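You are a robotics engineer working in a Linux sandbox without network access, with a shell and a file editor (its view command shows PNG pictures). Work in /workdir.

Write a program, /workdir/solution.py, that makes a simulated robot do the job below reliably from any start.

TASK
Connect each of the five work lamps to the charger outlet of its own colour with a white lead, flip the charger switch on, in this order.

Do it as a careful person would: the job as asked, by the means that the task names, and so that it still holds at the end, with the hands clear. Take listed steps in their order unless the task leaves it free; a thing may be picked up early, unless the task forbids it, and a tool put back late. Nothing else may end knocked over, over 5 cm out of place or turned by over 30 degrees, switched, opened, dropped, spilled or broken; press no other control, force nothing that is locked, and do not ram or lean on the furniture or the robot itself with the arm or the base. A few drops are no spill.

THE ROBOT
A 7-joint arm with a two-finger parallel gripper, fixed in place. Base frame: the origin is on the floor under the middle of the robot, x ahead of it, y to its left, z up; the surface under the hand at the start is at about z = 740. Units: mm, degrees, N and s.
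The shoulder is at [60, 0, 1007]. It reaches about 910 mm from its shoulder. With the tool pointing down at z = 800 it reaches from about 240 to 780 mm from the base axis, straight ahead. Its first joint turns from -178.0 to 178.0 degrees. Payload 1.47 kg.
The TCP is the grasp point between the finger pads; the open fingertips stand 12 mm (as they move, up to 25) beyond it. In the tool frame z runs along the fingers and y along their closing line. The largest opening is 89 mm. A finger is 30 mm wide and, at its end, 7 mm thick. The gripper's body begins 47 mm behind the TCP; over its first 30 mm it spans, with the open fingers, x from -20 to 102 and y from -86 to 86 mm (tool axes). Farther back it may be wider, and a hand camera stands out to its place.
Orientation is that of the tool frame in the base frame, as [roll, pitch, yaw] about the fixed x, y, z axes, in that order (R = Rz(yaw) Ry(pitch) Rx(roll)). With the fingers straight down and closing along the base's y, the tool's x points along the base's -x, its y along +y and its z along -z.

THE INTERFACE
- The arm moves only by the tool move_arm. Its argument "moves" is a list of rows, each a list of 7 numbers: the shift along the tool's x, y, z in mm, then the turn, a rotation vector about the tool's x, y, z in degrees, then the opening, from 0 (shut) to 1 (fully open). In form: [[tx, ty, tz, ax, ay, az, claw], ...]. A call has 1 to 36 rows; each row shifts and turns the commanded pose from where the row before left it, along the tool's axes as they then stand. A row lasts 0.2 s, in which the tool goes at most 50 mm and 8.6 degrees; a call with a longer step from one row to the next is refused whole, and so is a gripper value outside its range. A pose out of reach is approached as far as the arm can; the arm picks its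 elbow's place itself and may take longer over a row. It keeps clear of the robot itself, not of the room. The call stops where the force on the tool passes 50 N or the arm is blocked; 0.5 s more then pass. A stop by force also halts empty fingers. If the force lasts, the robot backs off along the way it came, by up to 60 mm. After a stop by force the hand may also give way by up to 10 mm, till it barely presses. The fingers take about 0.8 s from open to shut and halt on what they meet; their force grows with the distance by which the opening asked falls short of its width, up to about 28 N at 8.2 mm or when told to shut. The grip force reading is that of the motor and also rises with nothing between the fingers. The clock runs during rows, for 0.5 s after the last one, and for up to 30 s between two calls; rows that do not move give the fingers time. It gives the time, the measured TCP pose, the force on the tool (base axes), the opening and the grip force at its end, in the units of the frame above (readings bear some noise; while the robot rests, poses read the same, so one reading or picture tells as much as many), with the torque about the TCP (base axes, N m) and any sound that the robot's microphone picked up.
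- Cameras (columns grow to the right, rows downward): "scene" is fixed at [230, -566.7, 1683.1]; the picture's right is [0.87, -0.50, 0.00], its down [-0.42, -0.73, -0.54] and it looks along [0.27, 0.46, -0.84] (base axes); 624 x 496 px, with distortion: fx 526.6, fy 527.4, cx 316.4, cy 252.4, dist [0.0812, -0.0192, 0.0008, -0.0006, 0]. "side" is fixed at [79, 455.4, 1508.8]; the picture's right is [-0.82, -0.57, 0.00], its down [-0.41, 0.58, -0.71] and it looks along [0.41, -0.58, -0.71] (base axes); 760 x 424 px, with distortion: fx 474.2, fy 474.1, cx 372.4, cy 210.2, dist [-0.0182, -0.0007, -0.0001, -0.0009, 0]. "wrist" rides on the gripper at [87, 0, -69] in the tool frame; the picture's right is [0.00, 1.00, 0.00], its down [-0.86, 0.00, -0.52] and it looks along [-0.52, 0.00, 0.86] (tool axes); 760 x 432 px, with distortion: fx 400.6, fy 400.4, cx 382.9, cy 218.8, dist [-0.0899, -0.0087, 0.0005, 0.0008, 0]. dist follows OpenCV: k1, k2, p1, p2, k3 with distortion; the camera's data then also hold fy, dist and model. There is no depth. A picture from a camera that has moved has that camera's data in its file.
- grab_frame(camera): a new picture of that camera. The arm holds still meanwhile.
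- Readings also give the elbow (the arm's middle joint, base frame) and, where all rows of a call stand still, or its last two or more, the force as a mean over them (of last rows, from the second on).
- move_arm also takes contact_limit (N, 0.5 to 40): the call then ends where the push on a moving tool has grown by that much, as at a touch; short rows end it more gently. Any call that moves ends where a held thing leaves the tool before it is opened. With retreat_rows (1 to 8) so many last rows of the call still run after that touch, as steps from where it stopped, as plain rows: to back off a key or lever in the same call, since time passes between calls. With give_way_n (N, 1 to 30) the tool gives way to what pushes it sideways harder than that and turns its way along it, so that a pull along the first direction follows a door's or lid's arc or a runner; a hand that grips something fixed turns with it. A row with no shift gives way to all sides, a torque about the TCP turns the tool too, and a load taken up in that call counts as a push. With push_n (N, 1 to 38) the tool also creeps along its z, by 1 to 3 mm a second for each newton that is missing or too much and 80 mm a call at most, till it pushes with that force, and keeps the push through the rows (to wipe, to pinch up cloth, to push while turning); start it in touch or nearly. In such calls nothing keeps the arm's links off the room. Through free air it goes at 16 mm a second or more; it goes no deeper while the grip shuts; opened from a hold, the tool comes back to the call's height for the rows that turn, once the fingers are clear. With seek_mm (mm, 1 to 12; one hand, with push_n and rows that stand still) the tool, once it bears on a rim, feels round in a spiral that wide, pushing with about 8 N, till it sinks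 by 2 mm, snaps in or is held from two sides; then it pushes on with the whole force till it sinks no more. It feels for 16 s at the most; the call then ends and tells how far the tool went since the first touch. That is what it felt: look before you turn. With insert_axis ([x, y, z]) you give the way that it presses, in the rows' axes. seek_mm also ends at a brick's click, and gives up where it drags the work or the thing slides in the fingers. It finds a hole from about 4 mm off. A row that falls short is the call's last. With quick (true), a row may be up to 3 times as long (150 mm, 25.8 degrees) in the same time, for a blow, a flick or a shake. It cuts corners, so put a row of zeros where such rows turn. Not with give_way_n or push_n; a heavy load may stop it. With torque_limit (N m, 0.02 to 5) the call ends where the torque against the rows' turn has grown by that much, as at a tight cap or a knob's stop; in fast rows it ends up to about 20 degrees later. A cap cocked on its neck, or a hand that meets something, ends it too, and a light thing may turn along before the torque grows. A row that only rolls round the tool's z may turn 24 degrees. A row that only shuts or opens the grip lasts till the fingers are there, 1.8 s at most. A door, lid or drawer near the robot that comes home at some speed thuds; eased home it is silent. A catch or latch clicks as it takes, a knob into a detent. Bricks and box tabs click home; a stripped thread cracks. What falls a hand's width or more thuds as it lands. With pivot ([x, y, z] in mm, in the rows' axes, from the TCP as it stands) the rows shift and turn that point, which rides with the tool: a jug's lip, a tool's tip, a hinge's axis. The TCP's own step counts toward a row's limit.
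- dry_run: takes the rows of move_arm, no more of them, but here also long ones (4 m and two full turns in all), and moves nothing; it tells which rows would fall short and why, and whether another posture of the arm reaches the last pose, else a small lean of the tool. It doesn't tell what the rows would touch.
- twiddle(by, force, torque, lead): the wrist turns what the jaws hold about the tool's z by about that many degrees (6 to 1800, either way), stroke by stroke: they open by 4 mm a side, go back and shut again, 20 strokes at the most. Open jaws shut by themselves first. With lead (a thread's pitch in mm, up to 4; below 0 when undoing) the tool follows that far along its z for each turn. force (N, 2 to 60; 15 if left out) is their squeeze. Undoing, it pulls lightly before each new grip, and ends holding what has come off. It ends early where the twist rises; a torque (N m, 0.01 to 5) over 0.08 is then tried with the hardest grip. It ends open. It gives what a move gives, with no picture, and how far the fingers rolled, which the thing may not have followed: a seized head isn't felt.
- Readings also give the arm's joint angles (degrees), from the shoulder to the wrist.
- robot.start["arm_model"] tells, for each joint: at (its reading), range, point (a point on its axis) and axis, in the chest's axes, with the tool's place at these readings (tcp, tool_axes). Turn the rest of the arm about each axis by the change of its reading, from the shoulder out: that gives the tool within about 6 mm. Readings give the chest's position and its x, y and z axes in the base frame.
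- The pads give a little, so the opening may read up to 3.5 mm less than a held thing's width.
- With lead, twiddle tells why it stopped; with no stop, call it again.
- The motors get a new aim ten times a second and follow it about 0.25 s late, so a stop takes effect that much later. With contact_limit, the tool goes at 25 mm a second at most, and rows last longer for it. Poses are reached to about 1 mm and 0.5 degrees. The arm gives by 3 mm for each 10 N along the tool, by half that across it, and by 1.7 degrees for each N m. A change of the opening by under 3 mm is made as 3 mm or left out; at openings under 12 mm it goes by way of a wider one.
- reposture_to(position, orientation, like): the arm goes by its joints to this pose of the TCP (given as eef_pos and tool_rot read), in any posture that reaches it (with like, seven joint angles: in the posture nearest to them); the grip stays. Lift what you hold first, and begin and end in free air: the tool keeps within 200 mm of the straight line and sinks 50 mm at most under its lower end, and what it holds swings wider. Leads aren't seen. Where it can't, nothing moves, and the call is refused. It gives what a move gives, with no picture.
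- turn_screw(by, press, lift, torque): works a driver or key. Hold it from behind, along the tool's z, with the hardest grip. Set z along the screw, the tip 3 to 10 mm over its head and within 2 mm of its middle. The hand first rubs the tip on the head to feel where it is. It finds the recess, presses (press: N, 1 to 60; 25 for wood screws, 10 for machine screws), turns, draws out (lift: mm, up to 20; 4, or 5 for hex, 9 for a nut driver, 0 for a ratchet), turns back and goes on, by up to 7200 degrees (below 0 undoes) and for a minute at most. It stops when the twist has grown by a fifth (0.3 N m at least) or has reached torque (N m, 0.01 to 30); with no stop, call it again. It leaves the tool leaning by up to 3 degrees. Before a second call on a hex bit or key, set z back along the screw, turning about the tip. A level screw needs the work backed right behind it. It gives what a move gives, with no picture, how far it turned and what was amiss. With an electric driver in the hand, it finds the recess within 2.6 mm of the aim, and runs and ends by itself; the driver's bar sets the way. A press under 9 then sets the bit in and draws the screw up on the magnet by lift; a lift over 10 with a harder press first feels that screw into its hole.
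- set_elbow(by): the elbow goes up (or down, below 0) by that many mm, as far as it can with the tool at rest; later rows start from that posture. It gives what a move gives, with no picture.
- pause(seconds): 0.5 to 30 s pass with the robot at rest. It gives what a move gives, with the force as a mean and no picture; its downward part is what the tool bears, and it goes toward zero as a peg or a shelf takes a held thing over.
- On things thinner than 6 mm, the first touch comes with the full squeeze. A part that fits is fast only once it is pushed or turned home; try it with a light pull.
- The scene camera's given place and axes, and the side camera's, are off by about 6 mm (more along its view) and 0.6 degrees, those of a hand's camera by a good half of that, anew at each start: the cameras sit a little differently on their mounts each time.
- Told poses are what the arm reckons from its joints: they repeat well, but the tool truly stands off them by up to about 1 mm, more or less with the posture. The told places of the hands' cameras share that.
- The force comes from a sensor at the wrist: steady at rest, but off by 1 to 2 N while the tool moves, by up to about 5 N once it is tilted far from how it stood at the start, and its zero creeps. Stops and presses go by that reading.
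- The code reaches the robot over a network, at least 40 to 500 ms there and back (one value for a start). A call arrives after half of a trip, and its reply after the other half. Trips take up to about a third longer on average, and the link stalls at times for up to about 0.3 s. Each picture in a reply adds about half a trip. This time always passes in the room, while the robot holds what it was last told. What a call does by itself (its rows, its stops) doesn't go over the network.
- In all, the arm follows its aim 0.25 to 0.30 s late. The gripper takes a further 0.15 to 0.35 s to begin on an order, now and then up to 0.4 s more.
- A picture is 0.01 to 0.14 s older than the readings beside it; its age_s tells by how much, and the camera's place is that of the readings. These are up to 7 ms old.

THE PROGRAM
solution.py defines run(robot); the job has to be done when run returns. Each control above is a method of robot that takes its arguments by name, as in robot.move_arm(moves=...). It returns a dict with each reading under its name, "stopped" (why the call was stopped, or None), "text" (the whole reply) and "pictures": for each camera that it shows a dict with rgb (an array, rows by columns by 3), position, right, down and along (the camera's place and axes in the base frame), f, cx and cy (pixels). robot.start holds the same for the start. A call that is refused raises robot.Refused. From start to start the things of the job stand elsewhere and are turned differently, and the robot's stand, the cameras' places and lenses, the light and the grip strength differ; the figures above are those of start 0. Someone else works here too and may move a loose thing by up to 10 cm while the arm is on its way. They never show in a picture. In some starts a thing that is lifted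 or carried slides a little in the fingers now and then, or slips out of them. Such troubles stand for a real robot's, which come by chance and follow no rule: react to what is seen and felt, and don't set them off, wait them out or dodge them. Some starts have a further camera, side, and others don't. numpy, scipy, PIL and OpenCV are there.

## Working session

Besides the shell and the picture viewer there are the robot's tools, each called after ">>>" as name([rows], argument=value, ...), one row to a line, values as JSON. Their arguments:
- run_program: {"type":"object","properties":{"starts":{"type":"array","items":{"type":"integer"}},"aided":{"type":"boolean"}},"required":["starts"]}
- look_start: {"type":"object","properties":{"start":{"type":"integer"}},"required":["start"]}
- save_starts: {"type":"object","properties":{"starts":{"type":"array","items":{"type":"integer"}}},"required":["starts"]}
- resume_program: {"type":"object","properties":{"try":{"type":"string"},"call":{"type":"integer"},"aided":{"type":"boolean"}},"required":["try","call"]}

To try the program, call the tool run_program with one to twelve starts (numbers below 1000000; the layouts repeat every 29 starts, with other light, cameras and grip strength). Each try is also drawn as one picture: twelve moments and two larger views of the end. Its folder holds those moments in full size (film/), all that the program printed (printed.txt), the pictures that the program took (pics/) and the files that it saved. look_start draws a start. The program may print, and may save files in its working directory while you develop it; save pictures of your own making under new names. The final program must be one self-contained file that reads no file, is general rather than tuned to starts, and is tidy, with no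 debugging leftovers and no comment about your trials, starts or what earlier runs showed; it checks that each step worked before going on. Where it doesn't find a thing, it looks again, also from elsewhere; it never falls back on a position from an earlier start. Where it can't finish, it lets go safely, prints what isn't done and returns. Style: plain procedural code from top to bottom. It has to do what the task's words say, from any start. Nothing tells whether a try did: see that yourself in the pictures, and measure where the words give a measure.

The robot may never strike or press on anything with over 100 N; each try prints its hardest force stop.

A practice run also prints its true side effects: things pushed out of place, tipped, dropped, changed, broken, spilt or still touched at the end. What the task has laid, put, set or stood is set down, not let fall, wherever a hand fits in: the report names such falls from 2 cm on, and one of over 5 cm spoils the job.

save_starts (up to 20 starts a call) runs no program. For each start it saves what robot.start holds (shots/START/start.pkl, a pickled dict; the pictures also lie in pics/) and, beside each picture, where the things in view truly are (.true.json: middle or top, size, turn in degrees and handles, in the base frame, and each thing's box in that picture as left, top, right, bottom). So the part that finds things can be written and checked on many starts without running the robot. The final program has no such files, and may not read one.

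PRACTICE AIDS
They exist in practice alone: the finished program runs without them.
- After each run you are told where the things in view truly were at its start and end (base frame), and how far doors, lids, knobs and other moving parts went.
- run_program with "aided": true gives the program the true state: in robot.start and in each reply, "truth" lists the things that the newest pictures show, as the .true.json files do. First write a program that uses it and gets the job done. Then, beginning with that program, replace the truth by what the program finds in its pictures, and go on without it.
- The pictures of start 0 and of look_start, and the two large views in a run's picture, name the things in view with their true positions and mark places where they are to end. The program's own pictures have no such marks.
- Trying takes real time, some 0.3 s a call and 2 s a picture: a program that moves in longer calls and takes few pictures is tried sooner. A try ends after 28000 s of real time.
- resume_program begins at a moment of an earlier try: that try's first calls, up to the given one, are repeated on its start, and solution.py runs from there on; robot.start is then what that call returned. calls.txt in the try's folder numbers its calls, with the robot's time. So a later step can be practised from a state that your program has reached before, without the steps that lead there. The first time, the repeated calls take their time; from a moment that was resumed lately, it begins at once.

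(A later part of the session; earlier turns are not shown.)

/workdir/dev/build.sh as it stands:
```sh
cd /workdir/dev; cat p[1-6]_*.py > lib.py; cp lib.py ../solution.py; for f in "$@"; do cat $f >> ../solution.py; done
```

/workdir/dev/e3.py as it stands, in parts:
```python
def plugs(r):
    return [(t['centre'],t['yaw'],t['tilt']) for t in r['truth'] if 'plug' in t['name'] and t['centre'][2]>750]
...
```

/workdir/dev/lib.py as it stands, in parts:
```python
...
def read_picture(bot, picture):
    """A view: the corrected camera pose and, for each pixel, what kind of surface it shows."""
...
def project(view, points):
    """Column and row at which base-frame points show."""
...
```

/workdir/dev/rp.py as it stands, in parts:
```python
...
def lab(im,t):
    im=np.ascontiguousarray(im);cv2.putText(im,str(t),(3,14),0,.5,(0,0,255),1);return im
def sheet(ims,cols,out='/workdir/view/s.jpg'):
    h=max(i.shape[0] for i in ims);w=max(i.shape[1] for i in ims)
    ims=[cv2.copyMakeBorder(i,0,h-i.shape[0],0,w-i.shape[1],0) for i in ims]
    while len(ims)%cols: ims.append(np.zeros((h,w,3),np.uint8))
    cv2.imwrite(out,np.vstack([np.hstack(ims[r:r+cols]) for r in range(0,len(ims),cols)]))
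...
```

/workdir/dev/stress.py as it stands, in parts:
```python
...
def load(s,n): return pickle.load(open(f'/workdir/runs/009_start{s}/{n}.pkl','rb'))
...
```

>>> run_program(starts=[289990,769012,237328,138032,241914,724639,42282,181660,583005,437763,191514,635778], aided=false)

```text
start 289990: the program ran to its end; ended at 1014 s after 457 calls; force stops 0; side effects: none; picture: runs/040_start289990/film.png
truly, at the start (base frame, mm): charging lead middle [414.0, 114.0, 742.0]; charging plug middle [416.0, -15.0, 746.0], turned -94.0 degrees; charging plug middle [460.0, -7.0, 746.0], turned -66.0 degrees; charging lead middle [629.0, 203.0, 742.0]; charging plug middle [588.0, 89.0, 746.0], turned -30.0 degrees; charging plug middle [628.0, 71.0, 746.0], turned 78.0 degrees; charging lead middle [535.0, -221.0, 742.0]; charging plug middle [543.0, -130.0, 746.0], turned -177.0 degrees; charging plug middle [583.0, -111.0, 746.0], turned -160.0 degrees; charging lead middle [470.0, -440.0, 742.0]; charging plug middle [462.0, -312.0, 746.0], turned -76.0 degrees; charging plug middle [506.0, -317.0, 746.0], turned 84.0 degrees; charging lead middle [661.0, -453.0, 742.0]; charging plug middle [591.0, -345.0, 746.0], turned -58.0 degrees; charging plug middle [631.0, -327.0, 746.0], turned -77.0 degrees; charger switch middle [739.0, -176.0, 818.0], slid to 0.0 (shut 0.0, open 14.0)
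truly, at the end (base frame, mm): charging lead middle [544.0, 64.0, 755.0]; charging plug middle [662.0, -27.0, 776.0], turned 175.0 degrees; charging plug middle [663.0, 151.0, 776.0], turned 111.0 degrees; charging lead middle [567.0, 79.0, 756.0]; charging plug middle [662.0, -71.0, 776.0], turned -178.0 degrees; charging plug middle [662.0, 231.0, 776.0], turned -90.0 degrees; charging lead middle [558.0, -30.0, 755.0]; charging plug middle [662.0, 71.0, 776.0], turned 79.0 degrees; charging plug middle [661.0, -159.0, 776.0], turned 3.0 degrees; charging lead middle [544.0, -297.0, 756.0]; charging plug middle [662.0, -203.0, 776.0], turned -26.0 degrees; charging plug middle [662.0, -380.0, 776.0], turned 88.0 degrees; charging lead middle [595.0, -270.0, 766.0]; charging plug middle [662.0, -115.0, 776.0], turned 20.0 degrees; charging plug middle [662.0, -300.0, 776.0], turned -2.0 degrees; charger switch middle [739.0, -190.0, 818.0], slid to 14.0 (shut 0.0, open 14.0)
truly, parts that move: charger switch slides from 0 (shut) to 14 (open) mm: 0 at the start, 0 to 14 on the way, 14 at the end
Done: all five lamps are connected and the charger is on.
37:return 63:return 93:lay_do 93:yL! 122:yO 151:yL 181:bL 210:bO 239:rO 268:rL 297:pL 321:draw_o 321:pO! 350:pO 374:lay_do 374:oL! 403:oL 434:oO 457:switch real 3147s r-159/72 o-203/-379 y-71/230 b-27/151 p-115/-298

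start 769012: the program ran to its end; ended at 983 s after 522 calls; force stops 0; side effects: none; picture: runs/040_start769012/film.png
truly, at the start (base frame, mm): charging lead middle [414.0, 114.0, 742.0]; charging plug middle [416.0, -15.0, 746.0], turned -94.0 degrees; charging plug middle [460.0, -7.0, 746.0], turned -66.0 degrees; charging lead middle [629.0, 203.0, 742.0]; charging plug middle [588.0, 89.0, 746.0], turned -30.0 degrees; charging plug middle [628.0, 71.0, 746.0], turned 78.0 degrees; charging lead middle [535.0, -221.0, 742.0]; charging plug middle [543.0, -130.0, 746.0], turned -177.0 degrees; charging plug middle [583.0, -111.0, 746.0], turned -160.0 degrees; charging lead middle [470.0, -440.0, 742.0]; charging plug middle [462.0, -312.0, 746.0], turned -76.0 degrees; charging plug middle [506.0, -317.0, 746.0], turned 84.0 degrees; charging lead middle [661.0, -453.0, 742.0]; charging plug middle [591.0, -345.0, 746.0], turned -58.0 degrees; charging plug middle [631.0, -327.0, 746.0], turned -77.0 degrees; charger switch middle [739.0, -176.0, 818.0], slid to 0.0 (shut 0.0, open 14.0)
truly, at the end (base frame, mm): charging lead middle [543.0, 62.0, 755.0]; charging plug middle [662.0, -27.0, 776.0], turned 166.0 degrees; charging plug middle [662.0, 149.0, 776.0], turned 164.0 degrees; charging lead middle [566.0, 78.0, 754.0]; charging plug middle [662.0, -71.0, 776.0], turned -174.0 degrees; charging plug middle [662.0, 230.0, 777.0], turned 6.0 degrees; charging lead middle [580.0, -43.0, 761.0]; charging plug middle [662.0, -159.0, 776.0], turned -108.0 degrees; charging plug middle [663.0, 71.0, 776.0], turned -89.0 degrees; charging lead middle [545.0, -281.0, 757.0]; charging plug middle [662.0, -203.0, 776.0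], turned 2.0 degrees; charging plug middle [663.0, -380.0, 776.0], turned 73.0 degrees; charging lead middle [551.0, -236.0, 756.0]; charging plug middle [662.0, -115.0, 776.0], turned -66.0 degrees; charging plug middle [663.0, -301.0, 776.0], turned 8.0 degrees; charger switch middle [739.0, -190.0, 818.0], slid to 14.0 (shut 0.0, open 14.0)
truly, parts that move: charger switch slides from 0 (shut) to 14 (open) mm: 0 at the start, 0 to 14 on the way, 14 at the end
Done: all five lamps are connected and the charger is on.
40:return 69:return 99:lay_do 99:yL! 128:yO 152:lay_do 152:yL! 181:yL 210:bL 257:bO 286:rL 333:rO 362:pL 386:draw_o 386:pO! 415:pO 444:oO 468:lay_do 468:oL! 497:oL 522:switch real 3250s r-160/71 o-204/-380 y-72/228 b-28/149 p-116/-300

start 237328: the program ran to its end; ended at 740 s after 362 calls; force stops 0; side effects: none; picture: runs/040_start237328/film.png
truly, at the start (base frame, mm): charging lead middle [407.0, 259.0, 742.0]; charging plug middle [445.0, 136.0, 746.0], turned -78.0 degrees; charging plug middle [484.0, 156.0, 746.0], turned -50.0 degrees; charging lead middle [661.0, 198.0, 742.0]; charging plug middle [636.0, 72.0, 746.0], turned -106.0 degrees; charging plug middle [680.0, 71.0, 746.0], turned -79.0 degrees; charging lead middle [598.0, -12.0, 742.0]; charging plug middle [550.0, 107.0, 746.0], turned -69.0 degrees; charging plug middle [593.0, 116.0, 746.0], turned -88.0 degrees; charging lead middle [528.0, -246.0, 742.0]; charging plug middle [441.0, -151.0, 746.0], turned -49.0 degrees; charging plug middle [478.0, -127.0, 746.0], turned -67.0 degrees; charging lead middle [605.0, -373.0, 742.0]; charging plug middle [632.0, -247.0, 746.0], turned -103.0 degrees; charging plug middle [673.0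, -263.0, 746.0], turned -122.0 degrees; charger switch middle [789.0, -76.0, 818.0], slid to 0.0 (shut 0.0, open 14.0)
truly, at the end (base frame, mm): charging lead middle [593.0, 164.0, 756.0]; charging plug middle [712.0, 73.0, 776.0], turned 179.0 degrees; charging plug middle [713.0, 250.0, 776.0], turned 98.0 degrees; charging lead middle [699.0, 216.0, 796.0]; charging plug middle [711.0, 30.0, 776.0], turned -100.0 degrees; charging plug middle [711.0, 329.0, 777.0], turned -89.0 degrees; charging lead middle [609.0, 83.0, 756.0]; charging plug middle [712.0, 171.0, 776.0], turned 27.0 degrees; charging plug middle [712.0, -58.0, 776.0], turned 90.0 degrees; charging lead middle [593.0, -109.0, 757.0]; charging plug middle [712.0, -15.0, 776.0], turned -168.0 degrees; charging plug middle [710.0, -200.0, 776.0], turned 30.0 degrees; charging lead middle [594.0, -196.0, 757.0]; charging plug middle [712.0, -103.0, 776.0], turned 174.0 degrees; charging plug middle [713.0, -280.0, 776.0], turned 39.0 degrees; charger switch middle [789.0, -90.0, 818.0], slid to 14.0 (shut 0.0, open 14.0)
truly, parts that move: charger switch slides from 0 (shut) to 14 (open) mm: 0 at the start, 0 to 14 on the way, 14 at the end
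Done: all five lamps are connected and the charger is on.
40:rO 69:rL 95:draw_o 95:yL! 124:yO 161:yL 192:bL 221:bO 250:pL 279:pO 308:oL 339:oO 362:switch real 2502s r-58/172 o-102/-278 y30/330 b74/251 p-14/-198

start 138032: the program ran to its end; ended at 687 s after 368 calls; force stops 0; side effects: none; picture: runs/040_start138032/film.png
truly, at the start (base frame, mm): charging lead middle [407.0, 259.0, 742.0]; charging plug middle [445.0, 136.0, 746.0], turned -78.0 degrees; charging plug middle [484.0, 156.0, 746.0], turned -50.0 degrees; charging lead middle [661.0, 198.0, 742.0]; charging plug middle [636.0, 72.0, 746.0], turned -106.0 degrees; charging plug middle [680.0, 71.0, 746.0], turned -79.0 degrees; charging lead middle [598.0, -12.0, 742.0]; charging plug middle [550.0, 107.0, 746.0], turned -69.0 degrees; charging plug middle [593.0, 116.0, 746.0], turned -88.0 degrees; charging lead middle [528.0, -246.0, 742.0]; charging plug middle [441.0, -151.0, 746.0], turned -49.0 degrees; charging plug middle [478.0, -127.0, 746.0], turned -67.0 degrees; charging lead middle [605.0, -373.0, 742.0]; charging plug middle [632.0, -247.0, 746.0], turned -103.0 degrees; charging plug middle [673.0, -263.0, 746.0], turned -122.0 degrees; charger switch middle [789.0, -76.0, 818.0], slid to 0.0 (shut 0.0, open 14.0)
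truly, at the end (base frame, mm): charging lead middle [593.0, 164.0, 757.0]; charging plug middle [712.0, 73.0, 776.0], turned -175.0 degrees; charging plug middle [713.0, 250.0, 776.0], turned 177.0 degrees; charging lead middle [649.0, 187.0, 767.0]; charging plug middle [711.0, 30.0, 775.0], turned 179.0 degrees; charging plug middle [711.0, 331.0, 775.0], turned 75.0 degrees; charging lead middle [608.0, 85.0, 752.0]; charging plug middle [707.0, 173.0, 776.0], turned 34.0 degrees; charging plug middle [712.0, -58.0, 776.0], turned 10.0 degrees; charging lead middle [594.0, -110.0, 755.0]; charging plug middle [712.0, -15.0, 776.0], turned 2.0 degrees; charging plug middle [712.0, -200.0, 776.0], turned 8.0 degrees; charging lead middle [593.0, -195.0, 756.0]; charging plug middle [712.0, -103.0, 776.0], turned -15.0 degrees; charging plug middle [712.0, -280.0, 776.0], turned -14.0 degrees; charger switch middle [789.0, -90.0, 818.0], slid to 14.0 (shut 0.0, open 14.0)
truly, parts that move: charger switch slides from 0 (shut) to 14 (open) mm: 0 at the start, 0 to 14 on the way, 14 at the end
Done: all five lamps are connected and the charger is on.
40:rO 69:rL 95:draw_o 95:yL! 124:yO 169:yL 200:pL 229:pO 258:bL 287:bO 316:oL 345:oO 368:switch real 2450s r-58/171 o-102/-279 y30/330 b74/251 p-14/-198

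start 241914: the program ran to its end; ended at 888 s after 411 calls; force stops 0; side effects: none; picture: runs/040_start241914/film.png
truly, at the start (base frame, mm): charging lead middle [551.0, 44.0, 743.0]; charging plug middle [596.0, -66.0, 746.0], turned -75.0 degrees; charging plug middle [638.0, -54.0, 746.0], turned 127.0 degrees; charging lead middle [637.0, 256.0, 742.0]; charging plug middle [587.0, 147.0, 746.0], turned 19.0 degrees; charging plug middle [625.0, 125.0, 746.0], turned 74.0 degrees; charging lead middle [563.0, -88.0, 742.0]; charging plug middle [491.0, 19.0, 746.0], turned -50.0 degrees; charging plug middle [532.0, 37.0, 746.0], turned 119.0 degrees; charging lead middle [439.0, -402.0, 742.0]; charging plug middle [451.0, -273.0, 746.0], turned -97.0 degrees; charging plug middle [493.0, -285.0, 746.0], turned -115.0 degrees; charging lead middle [624.0, -386.0, 742.0]; charging plug middle [564.0, -280.0, 746.0], turned -85.0 degrees; charging plug middle [600.0, -256.0, 746.0], turned 107.0 degrees; charger switch middle [739.0, -176.0, 818.0], slid to 0.0 (shut 0.0, open 14.0)
truly, at the end (base frame, mm): charging lead middle [564.0, 76.0, 759.0]; charging plug middle [662.0, -71.0, 776.0], turned 106.0 degrees; charging plug middle [662.0, 230.0, 776.0], turned -160.0 degrees; charging lead middle [544.0, 49.0, 754.0]; charging plug middle [662.0, -27.0, 776.0], turned -148.0 degrees; charging plug middle [659.0, 149.0, 776.0], turned -150.0 degrees; charging lead middle [614.0, -58.0, 769.0]; charging plug middle [662.0, -159.0, 776.0], turned -18.0 degrees; charging plug middle [663.0, 70.0, 776.0], turned 138.0 degrees; charging lead middle [546.0, -293.0, 757.0]; charging plug middle [662.0, -203.0, 776.0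], turned -17.0 degrees; charging plug middle [663.0, -380.0, 776.0], turned 163.0 degrees; charging lead middle [544.0, -208.0, 756.0]; charging plug middle [662.0, -115.0, 776.0], turned 152.0 degrees; charging plug middle [662.0, -300.0, 776.0], turned 80.0 degrees; charger switch middle [739.0, -190.0, 818.0], slid to 14.0 (shut 0.0, open 14.0)
truly, parts that move: charger switch slides from 0 (shut) to 14 (open) mm: 0 at the start, 0 to 14 on the way, 14 at the end
Done: all five lamps are connected and the charger is on.
39:draw_o 39:rO! 63:draw_o 63:rL! 92:bO 121:bL 150:yL 179:yO 215:rL 244:rO 273:pL 302:pO 331:oO 357:draw_o 357:oL! 386:oL 411:switch real 2822s r-157/72 o-201/-378 y-69/231 b-25/152 p-113/-298

start 724639: the program ran to its end; ended at 987 s after 435 calls; force stops 0; side effects: none; picture: runs/040_start724639/film.png
truly, at the start (base frame, mm): charging lead middle [565.0, 136.0, 742.0]; charging plug middle [586.0, 10.0, 746.0], turned -86.0 degrees; charging plug middle [628.0, 24.0, 746.0], turned -58.0 degrees; charging lead middle [482.0, 181.0, 742.0]; charging plug middle [456.0, 54.0, 746.0], turned -107.0 degrees; charging plug middle [500.0, 53.0, 746.0], turned -79.0 degrees; charging lead middle [453.0, -204.0, 742.0]; charging plug middle [421.0, -80.0, 746.0], turned -77.0 degrees; charging plug middle [465.0, -76.0, 746.0], turned -95.0 degrees; charging lead middle [550.0, -507.0, 742.0]; charging plug middle [519.0, -382.0, 746.0], turned -76.0 degrees; charging plug middle [563.0, -378.0, 746.0], turned 104.0 degrees; charging lead middle [602.0, -318.0, 743.0]; charging plug middle [600.0, -201.0, 746.0], turned 170.0 degrees; charging plug middle [643.0, -192.0, 746.0], turned 164.0 degrees; charger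 switch middle [739.0, -176.0, 818.0], slid to 0.0 (shut 0.0, open 14.0)
truly, at the end (base frame, mm): charging lead middle [551.0, -44.0, 755.0]; charging plug middle [662.0, -159.0, 776.0], turned 154.0 degrees; charging plug middle [663.0, 70.0, 776.0], turned 154.0 degrees; charging lead middle [565.0, 81.0, 757.0]; charging plug middle [662.0, -71.0, 776.0], turned 62.0 degrees; charging plug middle [663.0, 230.0, 776.0], turned 111.0 degrees; charging lead middle [543.0, 63.0, 757.0]; charging plug middle [662.0, 150.0, 776.0], turned 23.0 degrees; charging plug middle [662.0, -27.0, 776.0], turned 7.0 degrees; charging lead middle [544.0, -297.0, 757.0]; charging plug middle [662.0, -203.0, 776.0], turned -177.0 degrees; charging plug middle [663.0, -380.0, 776.0], turned 90.0 degrees; charging lead middle [544.0, -219.0, 760.0]; charging plug middle [659.0, -300.0, 775.0], turned -171.0 degrees; charging plug middle [662.0, -115.0, 776.0], turned -171.0 degrees; charger switch middle [739.0, -190.0, 818.0], slid to 14.0 (shut 0.0, open 14.0)
truly, parts that move: charger switch slides from 0 (shut) to 14 (open) mm: 0 at the start, 0 to 14 on the way, 14 at the end
Done: all five lamps are connected and the charger is on.
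40:rL 69:rO 93:lay_do 93:yL! 122:yL 147:draw_o 147:yO! 176:yO 206:bL 232:draw_o 232:bO! 268:bO 294:draw_o 294:pL! 323:pL 352:pO 381:oL 412:oO 435:switch real 3042s r-158/71 o-202/-378 y-70/230 b-26/151 p-114/-299

start 42282: the program ran to its end; ended at 942 s after 424 calls; force stops 0; side effects: none; picture: runs/040_start42282/film.png
truly, at the start (base frame, mm): charging lead middle [438.0, 249.0, 742.0]; charging plug middle [464.0, 123.0, 746.0], turned -84.0 degrees; charging plug middle [505.0, 139.0, 746.0], turned -56.0 degrees; charging lead middle [640.0, 249.0, 742.0]; charging plug middle [589.0, 141.0, 746.0], turned 12.0 degrees; charging plug middle [627.0, 118.0, 746.0], turned 74.0 degrees; charging lead middle [543.0, -88.0, 742.0]; charging plug middle [580.0, 36.0, 746.0], turned -108.0 degrees; charging plug middle [619.0, 16.0, 746.0], turned -127.0 degrees; charging lead middle [555.0, -328.0, 742.0]; charging plug middle [573.0, -232.0, 746.0], turned -163.0 degrees; charging plug middle [615.0, -217.0, 746.0], turned 57.0 degrees; charging lead middle [567.0, -473.0, 742.0]; charging plug middle [561.0, -345.0, 746.0], turned -172.0 degrees; charging plug middle [605.0, -350.0, 746.0], turned -107.0 degrees; charger switch middle [739.0, -176.0, 818.0], slid to 0.0 (shut 0.0, open 14.0)
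truly, at the end (base frame, mm): charging lead middle [564.0, 79.0, 758.0]; charging plug middle [662.0, -71.0, 776.0], turned -10.0 degrees; charging plug middle [660.0, 231.0, 776.0], turned -171.0 degrees; charging lead middle [586.0, 82.0, 767.0]; charging plug middle [662.0, -27.0, 776.0], turned -92.0 degrees; charging plug middle [662.0, 150.0, 776.0], turned -90.0 degrees; charging lead middle [551.0, -45.0, 753.0]; charging plug middle [662.0, 70.0, 776.0], turned -15.0 degrees; charging plug middle [662.0, -159.0, 776.0], turned 15.0 degrees; charging lead middle [555.0, -212.0, 755.0]; charging plug middle [654.0, -301.0, 776.0], turned 1.0 degrees; charging plug middle [662.0, -115.0, 776.0], turned -177.0 degrees; charging lead middle [542.0, -296.0, 756.0]; charging plug middle [662.0, -203.0, 776.0], turned 170.0 degrees; charging plug middle [658.0, -380.0, 776.0], turned 22.0 degrees; charger switch middle [739.0, -190.0, 818.0], slid to 14.0 (shut 0.0, open 14.0)
truly, parts that move: charger switch slides from 0 (shut) to 14 (open) mm: 0 at the start, 0 to 14 on the way, 14 at the end
Done: all five lamps are connected and the charger is on.
40:rL 64:lay_do 64:rO! 93:rO 122:pL 146:lay_do 146:pO! 175:pO 204:oL 235:oO 259:lay_do 259:yL! 288:bO 314:draw_o 314:bL! 343:bL 372:yL 401:yO 424:switch real 2835s r-157/72 o-201/-377 y-69/232 b-25/152 p-113/-297

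start 181660: the program ran to its end; ended at 751 s after 372 calls; force stops 0; side effects: none; picture: runs/040_start181660/film.png
truly, at the start (base frame, mm): charging lead middle [488.0, 291.0, 743.0]; charging plug middle [433.0, 170.0, 746.0], turned 158.0 degrees; charging plug middle [473.0, 168.0, 746.0], turned -142.0 degrees; charging lead middle [523.0, 287.0, 743.0]; charging plug middle [550.0, 161.0, 746.0], turned -3.0 degrees; charging plug middle [592.0, 177.0, 746.0], turned 24.0 degrees; charging lead middle [446.0, -107.0, 742.0]; charging plug middle [469.0, 20.0, 746.0], turned -101.0 degrees; charging plug middle [510.0, 5.0, 746.0], turned -120.0 degrees; charging lead middle [579.0, -245.0, 742.0]; charging plug middle [579.0, -142.0, 746.0], turned -172.0 degrees; charging plug middle [619.0, -124.0, 746.0], turned 156.0 degrees; charging lead middle [680.0, -368.0, 742.0]; charging plug middle [599.0, -267.0, 746.0], turned 120.0 degrees; charging plug middle [638.0, -246.0, 746.0], turned -70.0 degrees; charger switch middle [739.0, -76.0, 818.0], slid to 0.0 (shut 0.0, open 14.0)
truly, at the end (base frame, mm): charging lead middle [542.0, 163.0, 756.0]; charging plug middle [662.0, 73.0, 776.0], turned 120.0 degrees; charging plug middle [660.0, 250.0, 776.0], turned -179.0 degrees; charging lead middle [566.0, 181.0, 757.0]; charging plug middle [662.0, 29.0, 776.0], turned -10.0 degrees; charging plug middle [662.0, 331.0, 776.0], turned 84.0 degrees; charging lead middle [550.0, 55.0, 757.0]; charging plug middle [662.0, 170.0, 776.0], turned 169.0 degrees; charging plug middle [662.0, -59.0, 776.0], turned 176.0 degrees; charging lead middle [600.0, -135.0, 761.0]; charging plug middle [662.0, -15.0, 776.0],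 turned -138.0 degrees; charging plug middle [663.0, -200.0, 776.0], turned 145.0 degrees; charging lead middle [544.0, -191.0, 757.0]; charging plug middle [662.0, -103.0, 776.0], turned 73.0 degrees; charging plug middle [663.0, -281.0, 776.0], turned 158.0 degrees; charger switch middle [739.0, -90.0, 818.0], slid to 14.0 (shut 0.0, open 14.0)
truly, parts that move: charger switch slides from 0 (shut) to 14 (open) mm: 0 at the start, 0 to 14 on the way, 14 at the end
Done: all five lamps are connected and the charger is on.
40:yL 69:yO 98:bL 127:bO 151:lay_do 151:rL! 180:rL 209:rO 233:draw_o 233:pL! 262:pO 291:pL 320:oO 349:oL 372:switch real 2426s r-58/172 o-102/-278 y30/331 b74/252 p-14/-198

start 583005: the program ran to its end; ended at 1104 s after 535 calls; force stops 0; side effects: none; picture: runs/040_start583005/film.png
truly, at the start (base frame, mm): charging lead middle [418.0, 148.0, 742.0]; charging plug middle [392.0, 22.0, 746.0], turned -107.0 degrees; charging plug middle [435.0, 21.0, 746.0], turned -79.0 degrees; charging lead middle [615.0, 170.0, 742.0]; charging plug middle [603.0, 42.0, 746.0], turned -101.0 degrees; charging plug middle [647.0, 45.0, 746.0], turned -73.0 degrees; charging lead middle [575.0, -211.0, 742.0]; charging plug middle [587.0, -83.0, 746.0], turned -76.0 degrees; charging plug middle [630.0, -95.0, 746.0], turned 89.0 degrees; charging lead middle [578.0, -359.0, 743.0]; charging plug middle [566.0, -232.0, 746.0], turned -95.0 degrees; charging plug middle [610.0, -234.0, 746.0], turned 164.0 degrees; charging lead middle [502.0, -445.0, 743.0]; charging plug middle [532.0, -319.0, 746.0], turned 67.0 degrees; charging plug middle [572.0, -337.0, 746.0], turned -114.0 degrees; charger switch middle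 [739.0, -176.0, 818.0], slid to 0.0 (shut 0.0, open 14.0)
truly, at the end (base frame, mm): charging lead middle [565.0, 80.0, 760.0]; charging plug middle [662.0, -71.0, 776.0], turned 11.0 degrees; charging plug middle [662.0, 231.0, 776.0], turned 67.0 degrees; charging lead middle [546.0, 59.0, 754.0]; charging plug middle [662.0, -27.0, 776.0], turned -160.0 degrees; charging plug middle [663.0, 150.0, 776.0], turned -152.0 degrees; charging lead middle [564.0, -50.0, 765.0]; charging plug middle [663.0, 70.0, 776.0], turned -39.0 degrees; charging plug middle [662.0, -158.0, 776.0], turned 179.0 degrees; charging lead middle [559.0, -208.0, 762.0]; charging plug middle [661.0, -115.0, 776.0], turned -173.0 degrees; charging plug middle [660.0, -299.0, 776.0], turned -90.0 degrees; charging lead middle [547.0, -270.0, 759.0]; charging plug middle [662.0, -203.0, 776.0], turned 111.0 degrees; charging plug middle [662.0, -381.0, 776.0], turned -177.0 degrees; charger switch middle [739.0, -190.0, 818.0], slid to 14.0 (shut 0.0, open 14.0)
truly, parts that move: charger switch slides from 0 (shut) to 14 (open) mm: 0 at the start, 0 to 14 on the way, 14 at the end
Done: all five lamps are connected and the charger is on.
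40:bO 64:draw_o 64:bL! 93:bL 122:rL 148:draw_o 148:rO! 177:rO 201:lay_do 201:pL! 227:draw_o 227:oL! 264:draw_o 264:pL! 288:lay_do 288:pO! 312:lay_do 312:pL! 341:pO 365:lay_do 365:pL! 394:pL 423:yL 452:yO 481:oO 510:oL 535:switch real 3648s r-159/70 o-203/-380 y-71/229 b-27/150 p-115/-300

start 437763: the program ran to its end; ended at 687 s after 329 calls; force stops 0; side effects: none; picture: runs/040_start437763/film.png
truly, at the start (base frame, mm): charging lead middle [461.0, 57.0, 742.0]; charging plug middle [413.0, -63.0, 746.0], turned -117.0 degrees; charging plug middle [456.0, -72.0, 746.0], turned -89.0 degrees; charging lead middle [583.0, 143.0, 742.0]; charging plug middle [586.0, 14.0, 746.0], turned -94.0 degrees; charging plug middle [629.0, 23.0, 746.0], turned -66.0 degrees; charging lead middle [541.0, -189.0, 742.0]; charging plug middle [565.0, -62.0, 746.0], turned -102.0 degrees; charging plug middle [606.0, -78.0, 746.0], turned -120.0 degrees; charging lead middle [540.0, -570.0, 742.0]; charging plug middle [525.0, -442.0, 746.0], turned -84.0 degrees; charging plug middle [569.0, -444.0, 746.0], turned -103.0 degrees; charging lead middle [617.0, -440.0, 742.0]; charging plug middle [587.0, -315.0, 746.0], turned -78.0 degrees; charging plug middle [631.0, -312.0, 746.0], turned -96.0 degrees; charger switch middle [739.0, -226.0, 818.0], slid to 0.0 (shut 0.0, open 14.0)
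truly, at the end (base frame, mm): charging lead middle [544.0, 14.0, 757.0]; charging plug middle [662.0, -77.0, 776.0], turned -83.0 degrees; charging plug middle [663.0, 100.0, 776.0], turned 74.0 degrees; charging lead middle [567.0, 34.0, 757.0]; charging plug middle [662.0, -121.0, 776.0], turned 119.0 degrees; charging plug middle [662.0, 180.0, 776.0], turned 25.0 degrees; charging lead middle [548.0, -243.0, 754.0]; charging plug middle [662.0, -165.0, 776.0], turned -5.0 degrees; charging plug middle [663.0, -350.0, 776.0], turned 33.0 degrees; charging lead middle [565.0, -134.0, 771.0]; charging plug middle [662.0, 20.0, 776.0], turned -167.0 degrees; charging plug middle [661.0, -209.0, 775.0], turned 1.0 degrees; charging lead middle [572.0, -308.0, 774.0]; charging plug middle [662.0, -253.0, 776.0], turned -6.0 degrees; charging plug middle [662.0, -430.0, 776.0], turned -91.0 degrees; charger switch middle [739.0, -240.0, 818.0], slid to 14.0 (shut 0.0, open 14.0)
truly, parts that move: charger switch slides from 0 (shut) to 14 (open) mm: 0 at the start, 0 to 14 on the way, 14 at the end
Done: all five lamps are connected and the charger is on.
40:oO 70:oL 101:pL 130:pO 159:yL 188:yO 218:bL 248:bO 277:rO 306:rL 329:switch real 2351s r-208/22 o-252/-428 y-120/181 b-76/102 p-164/-349

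start 191514: the program ran to its end; ended at 825 s after 428 calls; force stops 0; side effects: none; picture: runs/040_start191514/film.png
truly, at the start (base frame, mm): charging lead middle [413.0, 134.0, 742.0]; charging plug middle [408.0, 6.0, 746.0], turned -97.0 degrees; charging plug middle [452.0, 12.0, 746.0], turned -69.0 degrees; charging lead middle [560.0, 53.0, 742.0]; charging plug middle [596.0, -70.0, 746.0], turned -79.0 degrees; charging plug middle [636.0, -51.0, 746.0], turned -51.0 degrees; charging lead middle [378.0, -201.0, 742.0]; charging plug middle [433.0, -84.0, 746.0], turned -116.0 degrees; charging plug middle [469.0, -109.0, 746.0], turned -135.0 degrees; charging lead middle [451.0, -374.0, 742.0]; charging plug middle [439.0, -245.0, 746.0], turned -86.0 degrees; charging plug middle [483.0, -249.0, 746.0], turned -105.0 degrees; charging lead middle [534.0, -396.0, 742.0]; charging plug middle [581.0, -276.0, 746.0], turned -113.0 degrees; charging plug middle [619.0, -299.0, 746.0], turned -131.0 degrees; charger switch middle [739.0, -176.0, 818.0], slid to 0.0 (shut 0.0, open 14.0)
truly, at the end (base frame, mm): charging lead middle [544.0, 63.0, 756.0]; charging plug middle [662.0, -27.0, 776.0], turned -159.0 degrees; charging plug middle [663.0, 150.0, 776.0], turned 171.0 degrees; charging lead middle [571.0, 87.0, 755.0]; charging plug middle [662.0, -71.0, 776.0], turned 83.0 degrees; charging plug middle [662.0, 230.0, 776.0], turned 25.0 degrees; charging lead middle [551.0, -190.0, 758.0]; charging plug middle [662.0, -115.0, 776.0], turned 43.0 degrees; charging plug middle [660.0, -300.0, 777.0], turned -177.0 degrees; charging lead middle [599.0, -112.0, 768.0]; charging plug middle [661.0, 67.0, 776.0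], turned -32.0 degrees; charging plug middle [661.0, -160.0, 776.0], turned 33.0 degrees; charging lead middle [544.0, -292.0, 754.0]; charging plug middle [662.0, -203.0, 776.0], turned -12.0 degrees; charging plug middle [662.0, -381.0, 776.0], turned 56.0 degrees; charger switch middle [739.0, -190.0, 818.0], slid to 14.0 (shut 0.0, open 14.0)
truly, parts that move: charger switch slides from 0 (shut) to 14 (open) mm: 0 at the start, 0 to 14 on the way, 14 at the end
Done: all five lamps are connected and the charger is on.
37:draw_o 37:yL! 66:yL 95:yO 124:bL 153:bO 182:rO 211:rL 240:oL 271:oO 295:lay_do 295:pL! 322:lay_do 322:pL! 352:pO 376:lay_do 376:pL! 405:pL 428:switch real 2810s r-159/71 o-203/-380 y-71/230 b-27/150 p-115/-300

start 635778: the program ran to its end; ended at 845 s after 437 calls; force stops 0; side effects: none; picture: runs/040_start635778/film.png
truly, at the start (base frame, mm): charging lead middle [419.0, 299.0, 742.0]; charging plug middle [476.0, 183.0, 746.0], turned -69.0 degrees; charging plug middle [511.0, 209.0, 746.0], turned -41.0 degrees; charging lead middle [624.0, 331.0, 742.0]; charging plug middle [627.0, 216.0, 746.0], turned 16.0 degrees; charging plug middle [670.0, 207.0, 746.0], turned 173.0 degrees; charging lead middle [584.0, -106.0, 742.0]; charging plug middle [519.0, -4.0, 746.0], turned -130.0 degrees; charging plug middle [554.0, 23.0, 746.0], turned 109.0 degrees; charging lead middle [438.0, -377.0, 742.0]; charging plug middle [410.0, -251.0, 746.0], turned -79.0 degrees; charging plug middle [454.0, -249.0, 746.0], turned -98.0 degrees; charging lead middle [602.0, -395.0, 742.0]; charging plug middle [593.0, -266.0, 746.0], turned -87.0 degrees; charging plug middle [637.0, -271.0, 746.0], turned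 -106.0 degrees; charger switch middle [739.0, -126.0, 818.0], slid to 0.0 (shut 0.0, open 14.0)
truly, at the end (base frame, mm): charging lead middle [544.0, 115.0, 755.0]; charging plug middle [662.0, 23.0, 776.0], turned 172.0 degrees; charging plug middle [662.0, 201.0, 776.0], turned 1.0 degrees; charging lead middle [554.0, 27.0, 758.0]; charging plug middle [663.0, 120.0, 776.0], turned -81.0 degrees; charging plug middle [661.0, -109.0, 776.0], turned -90.0 degrees; charging lead middle [565.0, 131.0, 757.0]; charging plug middle [662.0, 280.0, 776.0], turned -144.0 degrees; charging plug middle [662.0, -21.0, 776.0], turned 42.0 degrees; charging lead middle [543.0, -244.0, 757.0]; charging plug middle [662.0, -153.0, 776.0], turned 173.0 degrees; charging plug middle [663.0, -330.0, 776.0], turned 61.0 degrees; charging lead middle [544.0, -157.0, 757.0]; charging plug middle [662.0, -65.0, 776.0], turned -58.0 degrees; charging plug middle [663.0, -251.0, 776.0], turned -36.0 degrees; charger switch middle [739.0, -140.0, 818.0], slid to 14.0 (shut 0.0, open 14.0)
truly, parts that move: charger switch slides from 0 (shut) to 14 (open) mm: 0 at the start, 0 to 14 on the way, 14 at the end
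Done: all five lamps are connected and the charger is on.
35:lay_do 61:return 96:yO 120:lay_do 120:yL! 149:yL 178:rL 207:rO 233:draw_o 233:bL! 262:pO 298:pL 327:oL 356:oO 385:bL 414:bO 437:switch real 2792s r-108/122 o-152/-328 y-20/281 b24/202 p-64/-249
```

```bash
cd /workdir; for d in runs/040_*; do echo "$d snaps $(grep -c 'snap' $d/log.txt) insertT $(grep -c 'insert .*True' $d/log.txt) insertF $(grep -c 'insert .*False' $d/log.txt) push_home $(grep 'push_home' $d/log.txt | awk '{printf "%s:%s ",$1,$NF}') heard: $(grep -o 'heard: [a-z ,]*' $d/log.txt | sort | uniq -c | tr '\n' ' ' | tr -s ' ') carrystops $(grep "contact_limit': 7" $d/log.txt | grep 'stopped' | awk '{printf "%s ",$1}')"; done
cat > dev/fin.py <<'E'
"""fin.py RUN_start:x,y ...  zoom of the last survey on seated plugs"""
from rp import *
bot=SimpleNamespace(camera_offset=np.zeros(3),camera_error=np.zeros(6))
ims=[]
for a in sys.argv[1:]:
    name,xy=a.split(':');pt=np.r_[[float(v) for v in xy.split(',')],776.]
    fs=sorted(glob.glob(f'/workdir/runs/{name}/pics/*_wrist.png'),key=lambda f:int(os.path.basename(f).split('_')[0]))[-8:]
    js=[{k:(np.array(v) if isinstance(v,list) else v) for k,v in json.load(open(f[:-3]+'json')).items()} for f in fs]
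    i=int(np.argmin([np.linalg.norm(j['position'][:2]-pt[:2]+(90,0))+1e3*(j['position'][0]>pt[0]) for j in js]))
    im=cv2.imread(fs[i]);js[i]['rgb']=im[:,:,::-1].copy();c,r=map(int,project(read_picture(bot,js[i]),pt))
    im=cv2.copyMakeBorder(im,100,100,100,100,0)[r+50:r+150,c+20:c+180]
    ims.append(lab(cv2.resize(im,None,fx=3,fy=3,interpolation=cv2.INTER_CUBIC),name[9:]+' '+xy))
sheet(ims,3)
E
cd dev; python fin.py 040_start138032:707,173 040_start138032:711,30 040_start138032:711,331 040_start42282:654,-301 040_start42282:658,-380 040_start237328:711,30 040_start237328:711,329 040_start191514:661,67 040_start724639:659,-300
```

```text
runs/040_start138032 snaps 10 insertT 10 insertF 0 push_home 167:True  heard:  1 heard: click 10 heard: snap  carrystops 
runs/040_start181660 snaps 10 insertT 10 insertF 0 push_home  heard:  1 heard: click 10 heard: snap  carrystops 
runs/040_start191514 snaps 10 insertT 10 insertF 0 push_home  heard:  1 heard: click 10 heard: snap  carrystops 318 319 373 
runs/040_start237328 snaps 10 insertT 10 insertF 0 push_home 159:True  heard:  1 heard: click 10 heard: snap  carrystops 
runs/040_start241914 snaps 10 insertT 10 insertF 0 push_home 213:True  heard:  1 heard: click 10 heard: snap  carrystops 
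runs/040_start289990 snaps 10 insertT 10 insertF 0 push_home  heard:  1 heard: click 10 heard: snap  carrystops 
runs/040_start42282 snaps 10 insertT 10 insertF 0 push_home  heard:  1 heard: click 2 heard: snap 8 heard: snap  carrystops 
runs/040_start437763 snaps 10 insertT 10 insertF 0 push_home  heard:  1 heard: click 10 heard: snap  carrystops 
runs/040_start583005 snaps 10 insertT 10 insertF 0 push_home  heard:  1 heard: click 10 heard: snap  carrystops 
runs/040_start635778 snaps 10 insertT 10 insertF 0 push_home 296:True  heard:  1 heard: click 10 heard: snap  carrystops 
runs/040_start724639 snaps 10 insertT 10 insertF 0 push_home 266:True  heard:  1 heard: click 1 heard: snap 9 heard: snap  carrystops 
runs/040_start769012 snaps 10 insertT 10 insertF 0 push_home  heard:  1 heard: click 1 heard: snap 9 heard: snap  carrystops 
```

View /workdir/view/s.jpg

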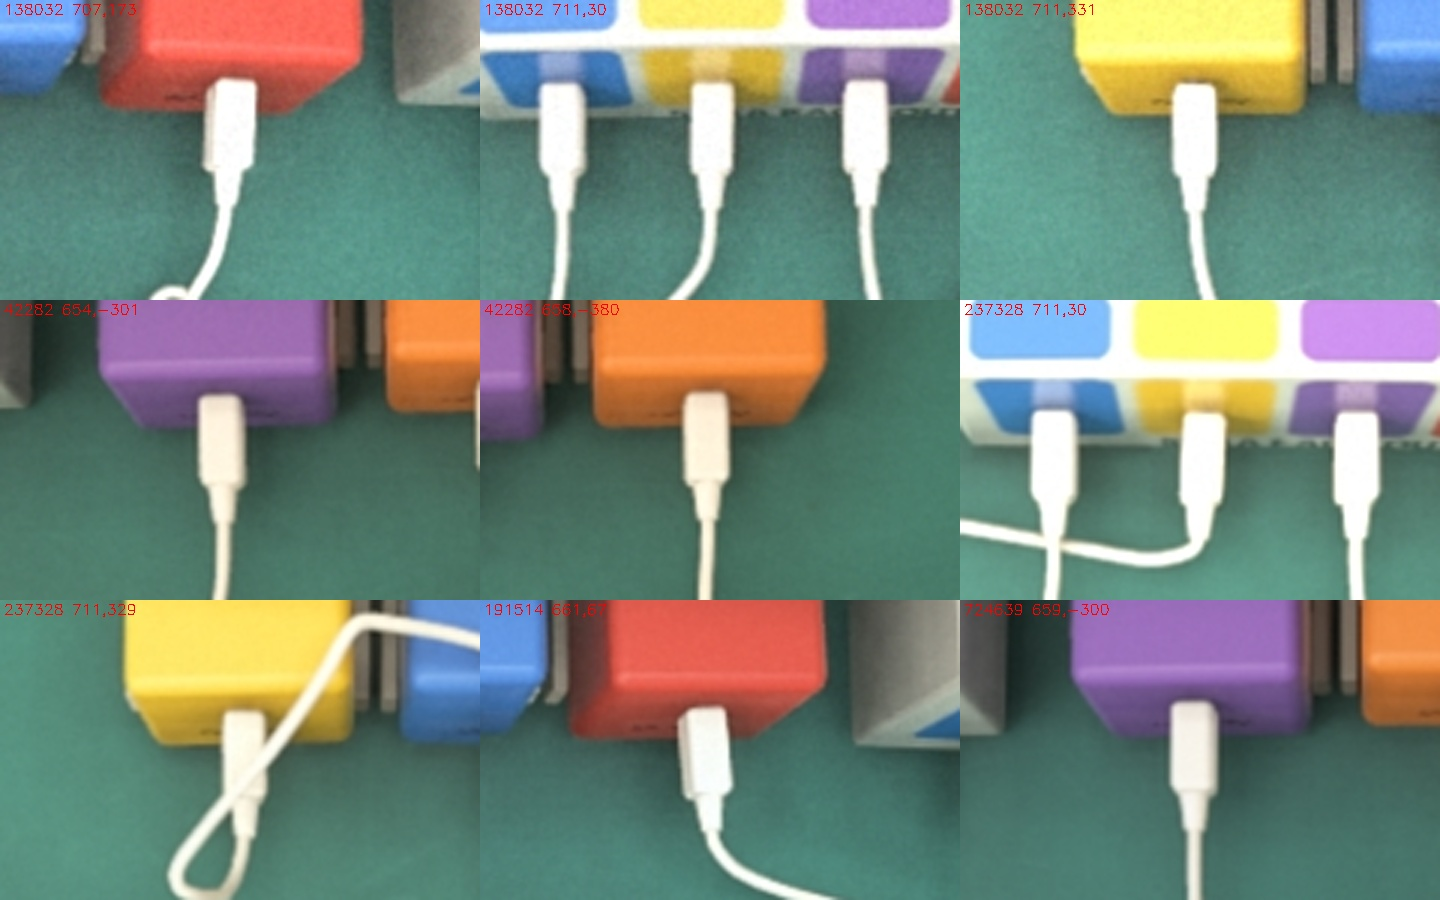

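```bash
cd /workdir; bash dev/build.sh; diff dev/final_v8.py solution.py; python -m py_compile solution.py && echo compiles; grep -c '_log\|pickle\|open(' solution.py; awk 'length>120' solution.py | wc -l; md5sum solution.py; cp solution.py dev/final_v9.py; rm -rf __pycache__; python - <<'E'
import random,glob
used={int(d.split('start')[1]) for d in glob.glob('/workdir/runs/*_start*')}
random.seed(1701)
rest=[1,2,3,5,6,7,9,10,12,13,14,15,17,20,22,23,24,26,28];random.shuffle(rest)
pick=lambda l: random.randrange(100,34000)*29+l
a=[pick(l) for l in rest[:12]];b=[pick(l) for l in rest[12:]+[19,21,25,18,11]]
print(a,rest[:12]);print(b);print(used&set(a+b))
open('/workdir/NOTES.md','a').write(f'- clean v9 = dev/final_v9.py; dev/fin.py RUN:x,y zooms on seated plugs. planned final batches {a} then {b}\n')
E
```

```text
962a963,966
> def carrying(pose):
>     return np.r_[pose[:2], CARRY_HEIGHT, pose[3:]]
> 
> 
965c969
<     start, end = (np.r_[pose[:2], CARRY_HEIGHT, pose[3:]] for pose in (start, end))
---
>     start, end = carrying(start), carrying(end)
984a989
>         along, across = offsets(placed(bot.aim, bot.charger.heading + bot.aim[3] - yaw), behind)
987c992
<         costs += np.maximum(-ahead - np.abs(left) / 2, 0) / 40
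---
>         costs += np.maximum(-ahead - np.abs(left) / 2, -along - np.abs(across) / 2).clip(0) / 40
1250c1255,1258
<     """From before a socket, aim the held plug at its hole and push it in; True if it went home."""
---
>     """Lower the held plug before a socket, aim it at the hole and push it in; True if it went home.
> 
>     It comes down close to the face, so that a cable which hangs across there ends up under it and isn't pinched.
>     """
1314,1315c1322,1323
<     before, near = (plug_pose(socket, gap, tip, final, lean) for gap in (50, 35))
<     carried = move(bot, *carry_way(bot, grip, before), near, contact_limit=7, step=25.0)
---
>     before, near = (plug_pose(socket, gap, tip, final, lean) for gap in (50, 17))
>     carried = move(bot, *carry_way(bot, grip, before), carrying(near), contact_limit=7, step=25.0)
compiles
0
0
6eafdfd577fcf96f723b56646c527691  solution.py
[318411, 399453, 348710, 405995, 333303, 454556, 569975, 428983, 220180, 949892, 344115, 976143] [20, 7, 14, 24, 6, 10, 9, 15, 12, 26, 1, 3]
[498950, 769952, 380290, 449064, 554067, 352599, 560303, 653012, 323429, 17657, 940604, 904927]
set()
```

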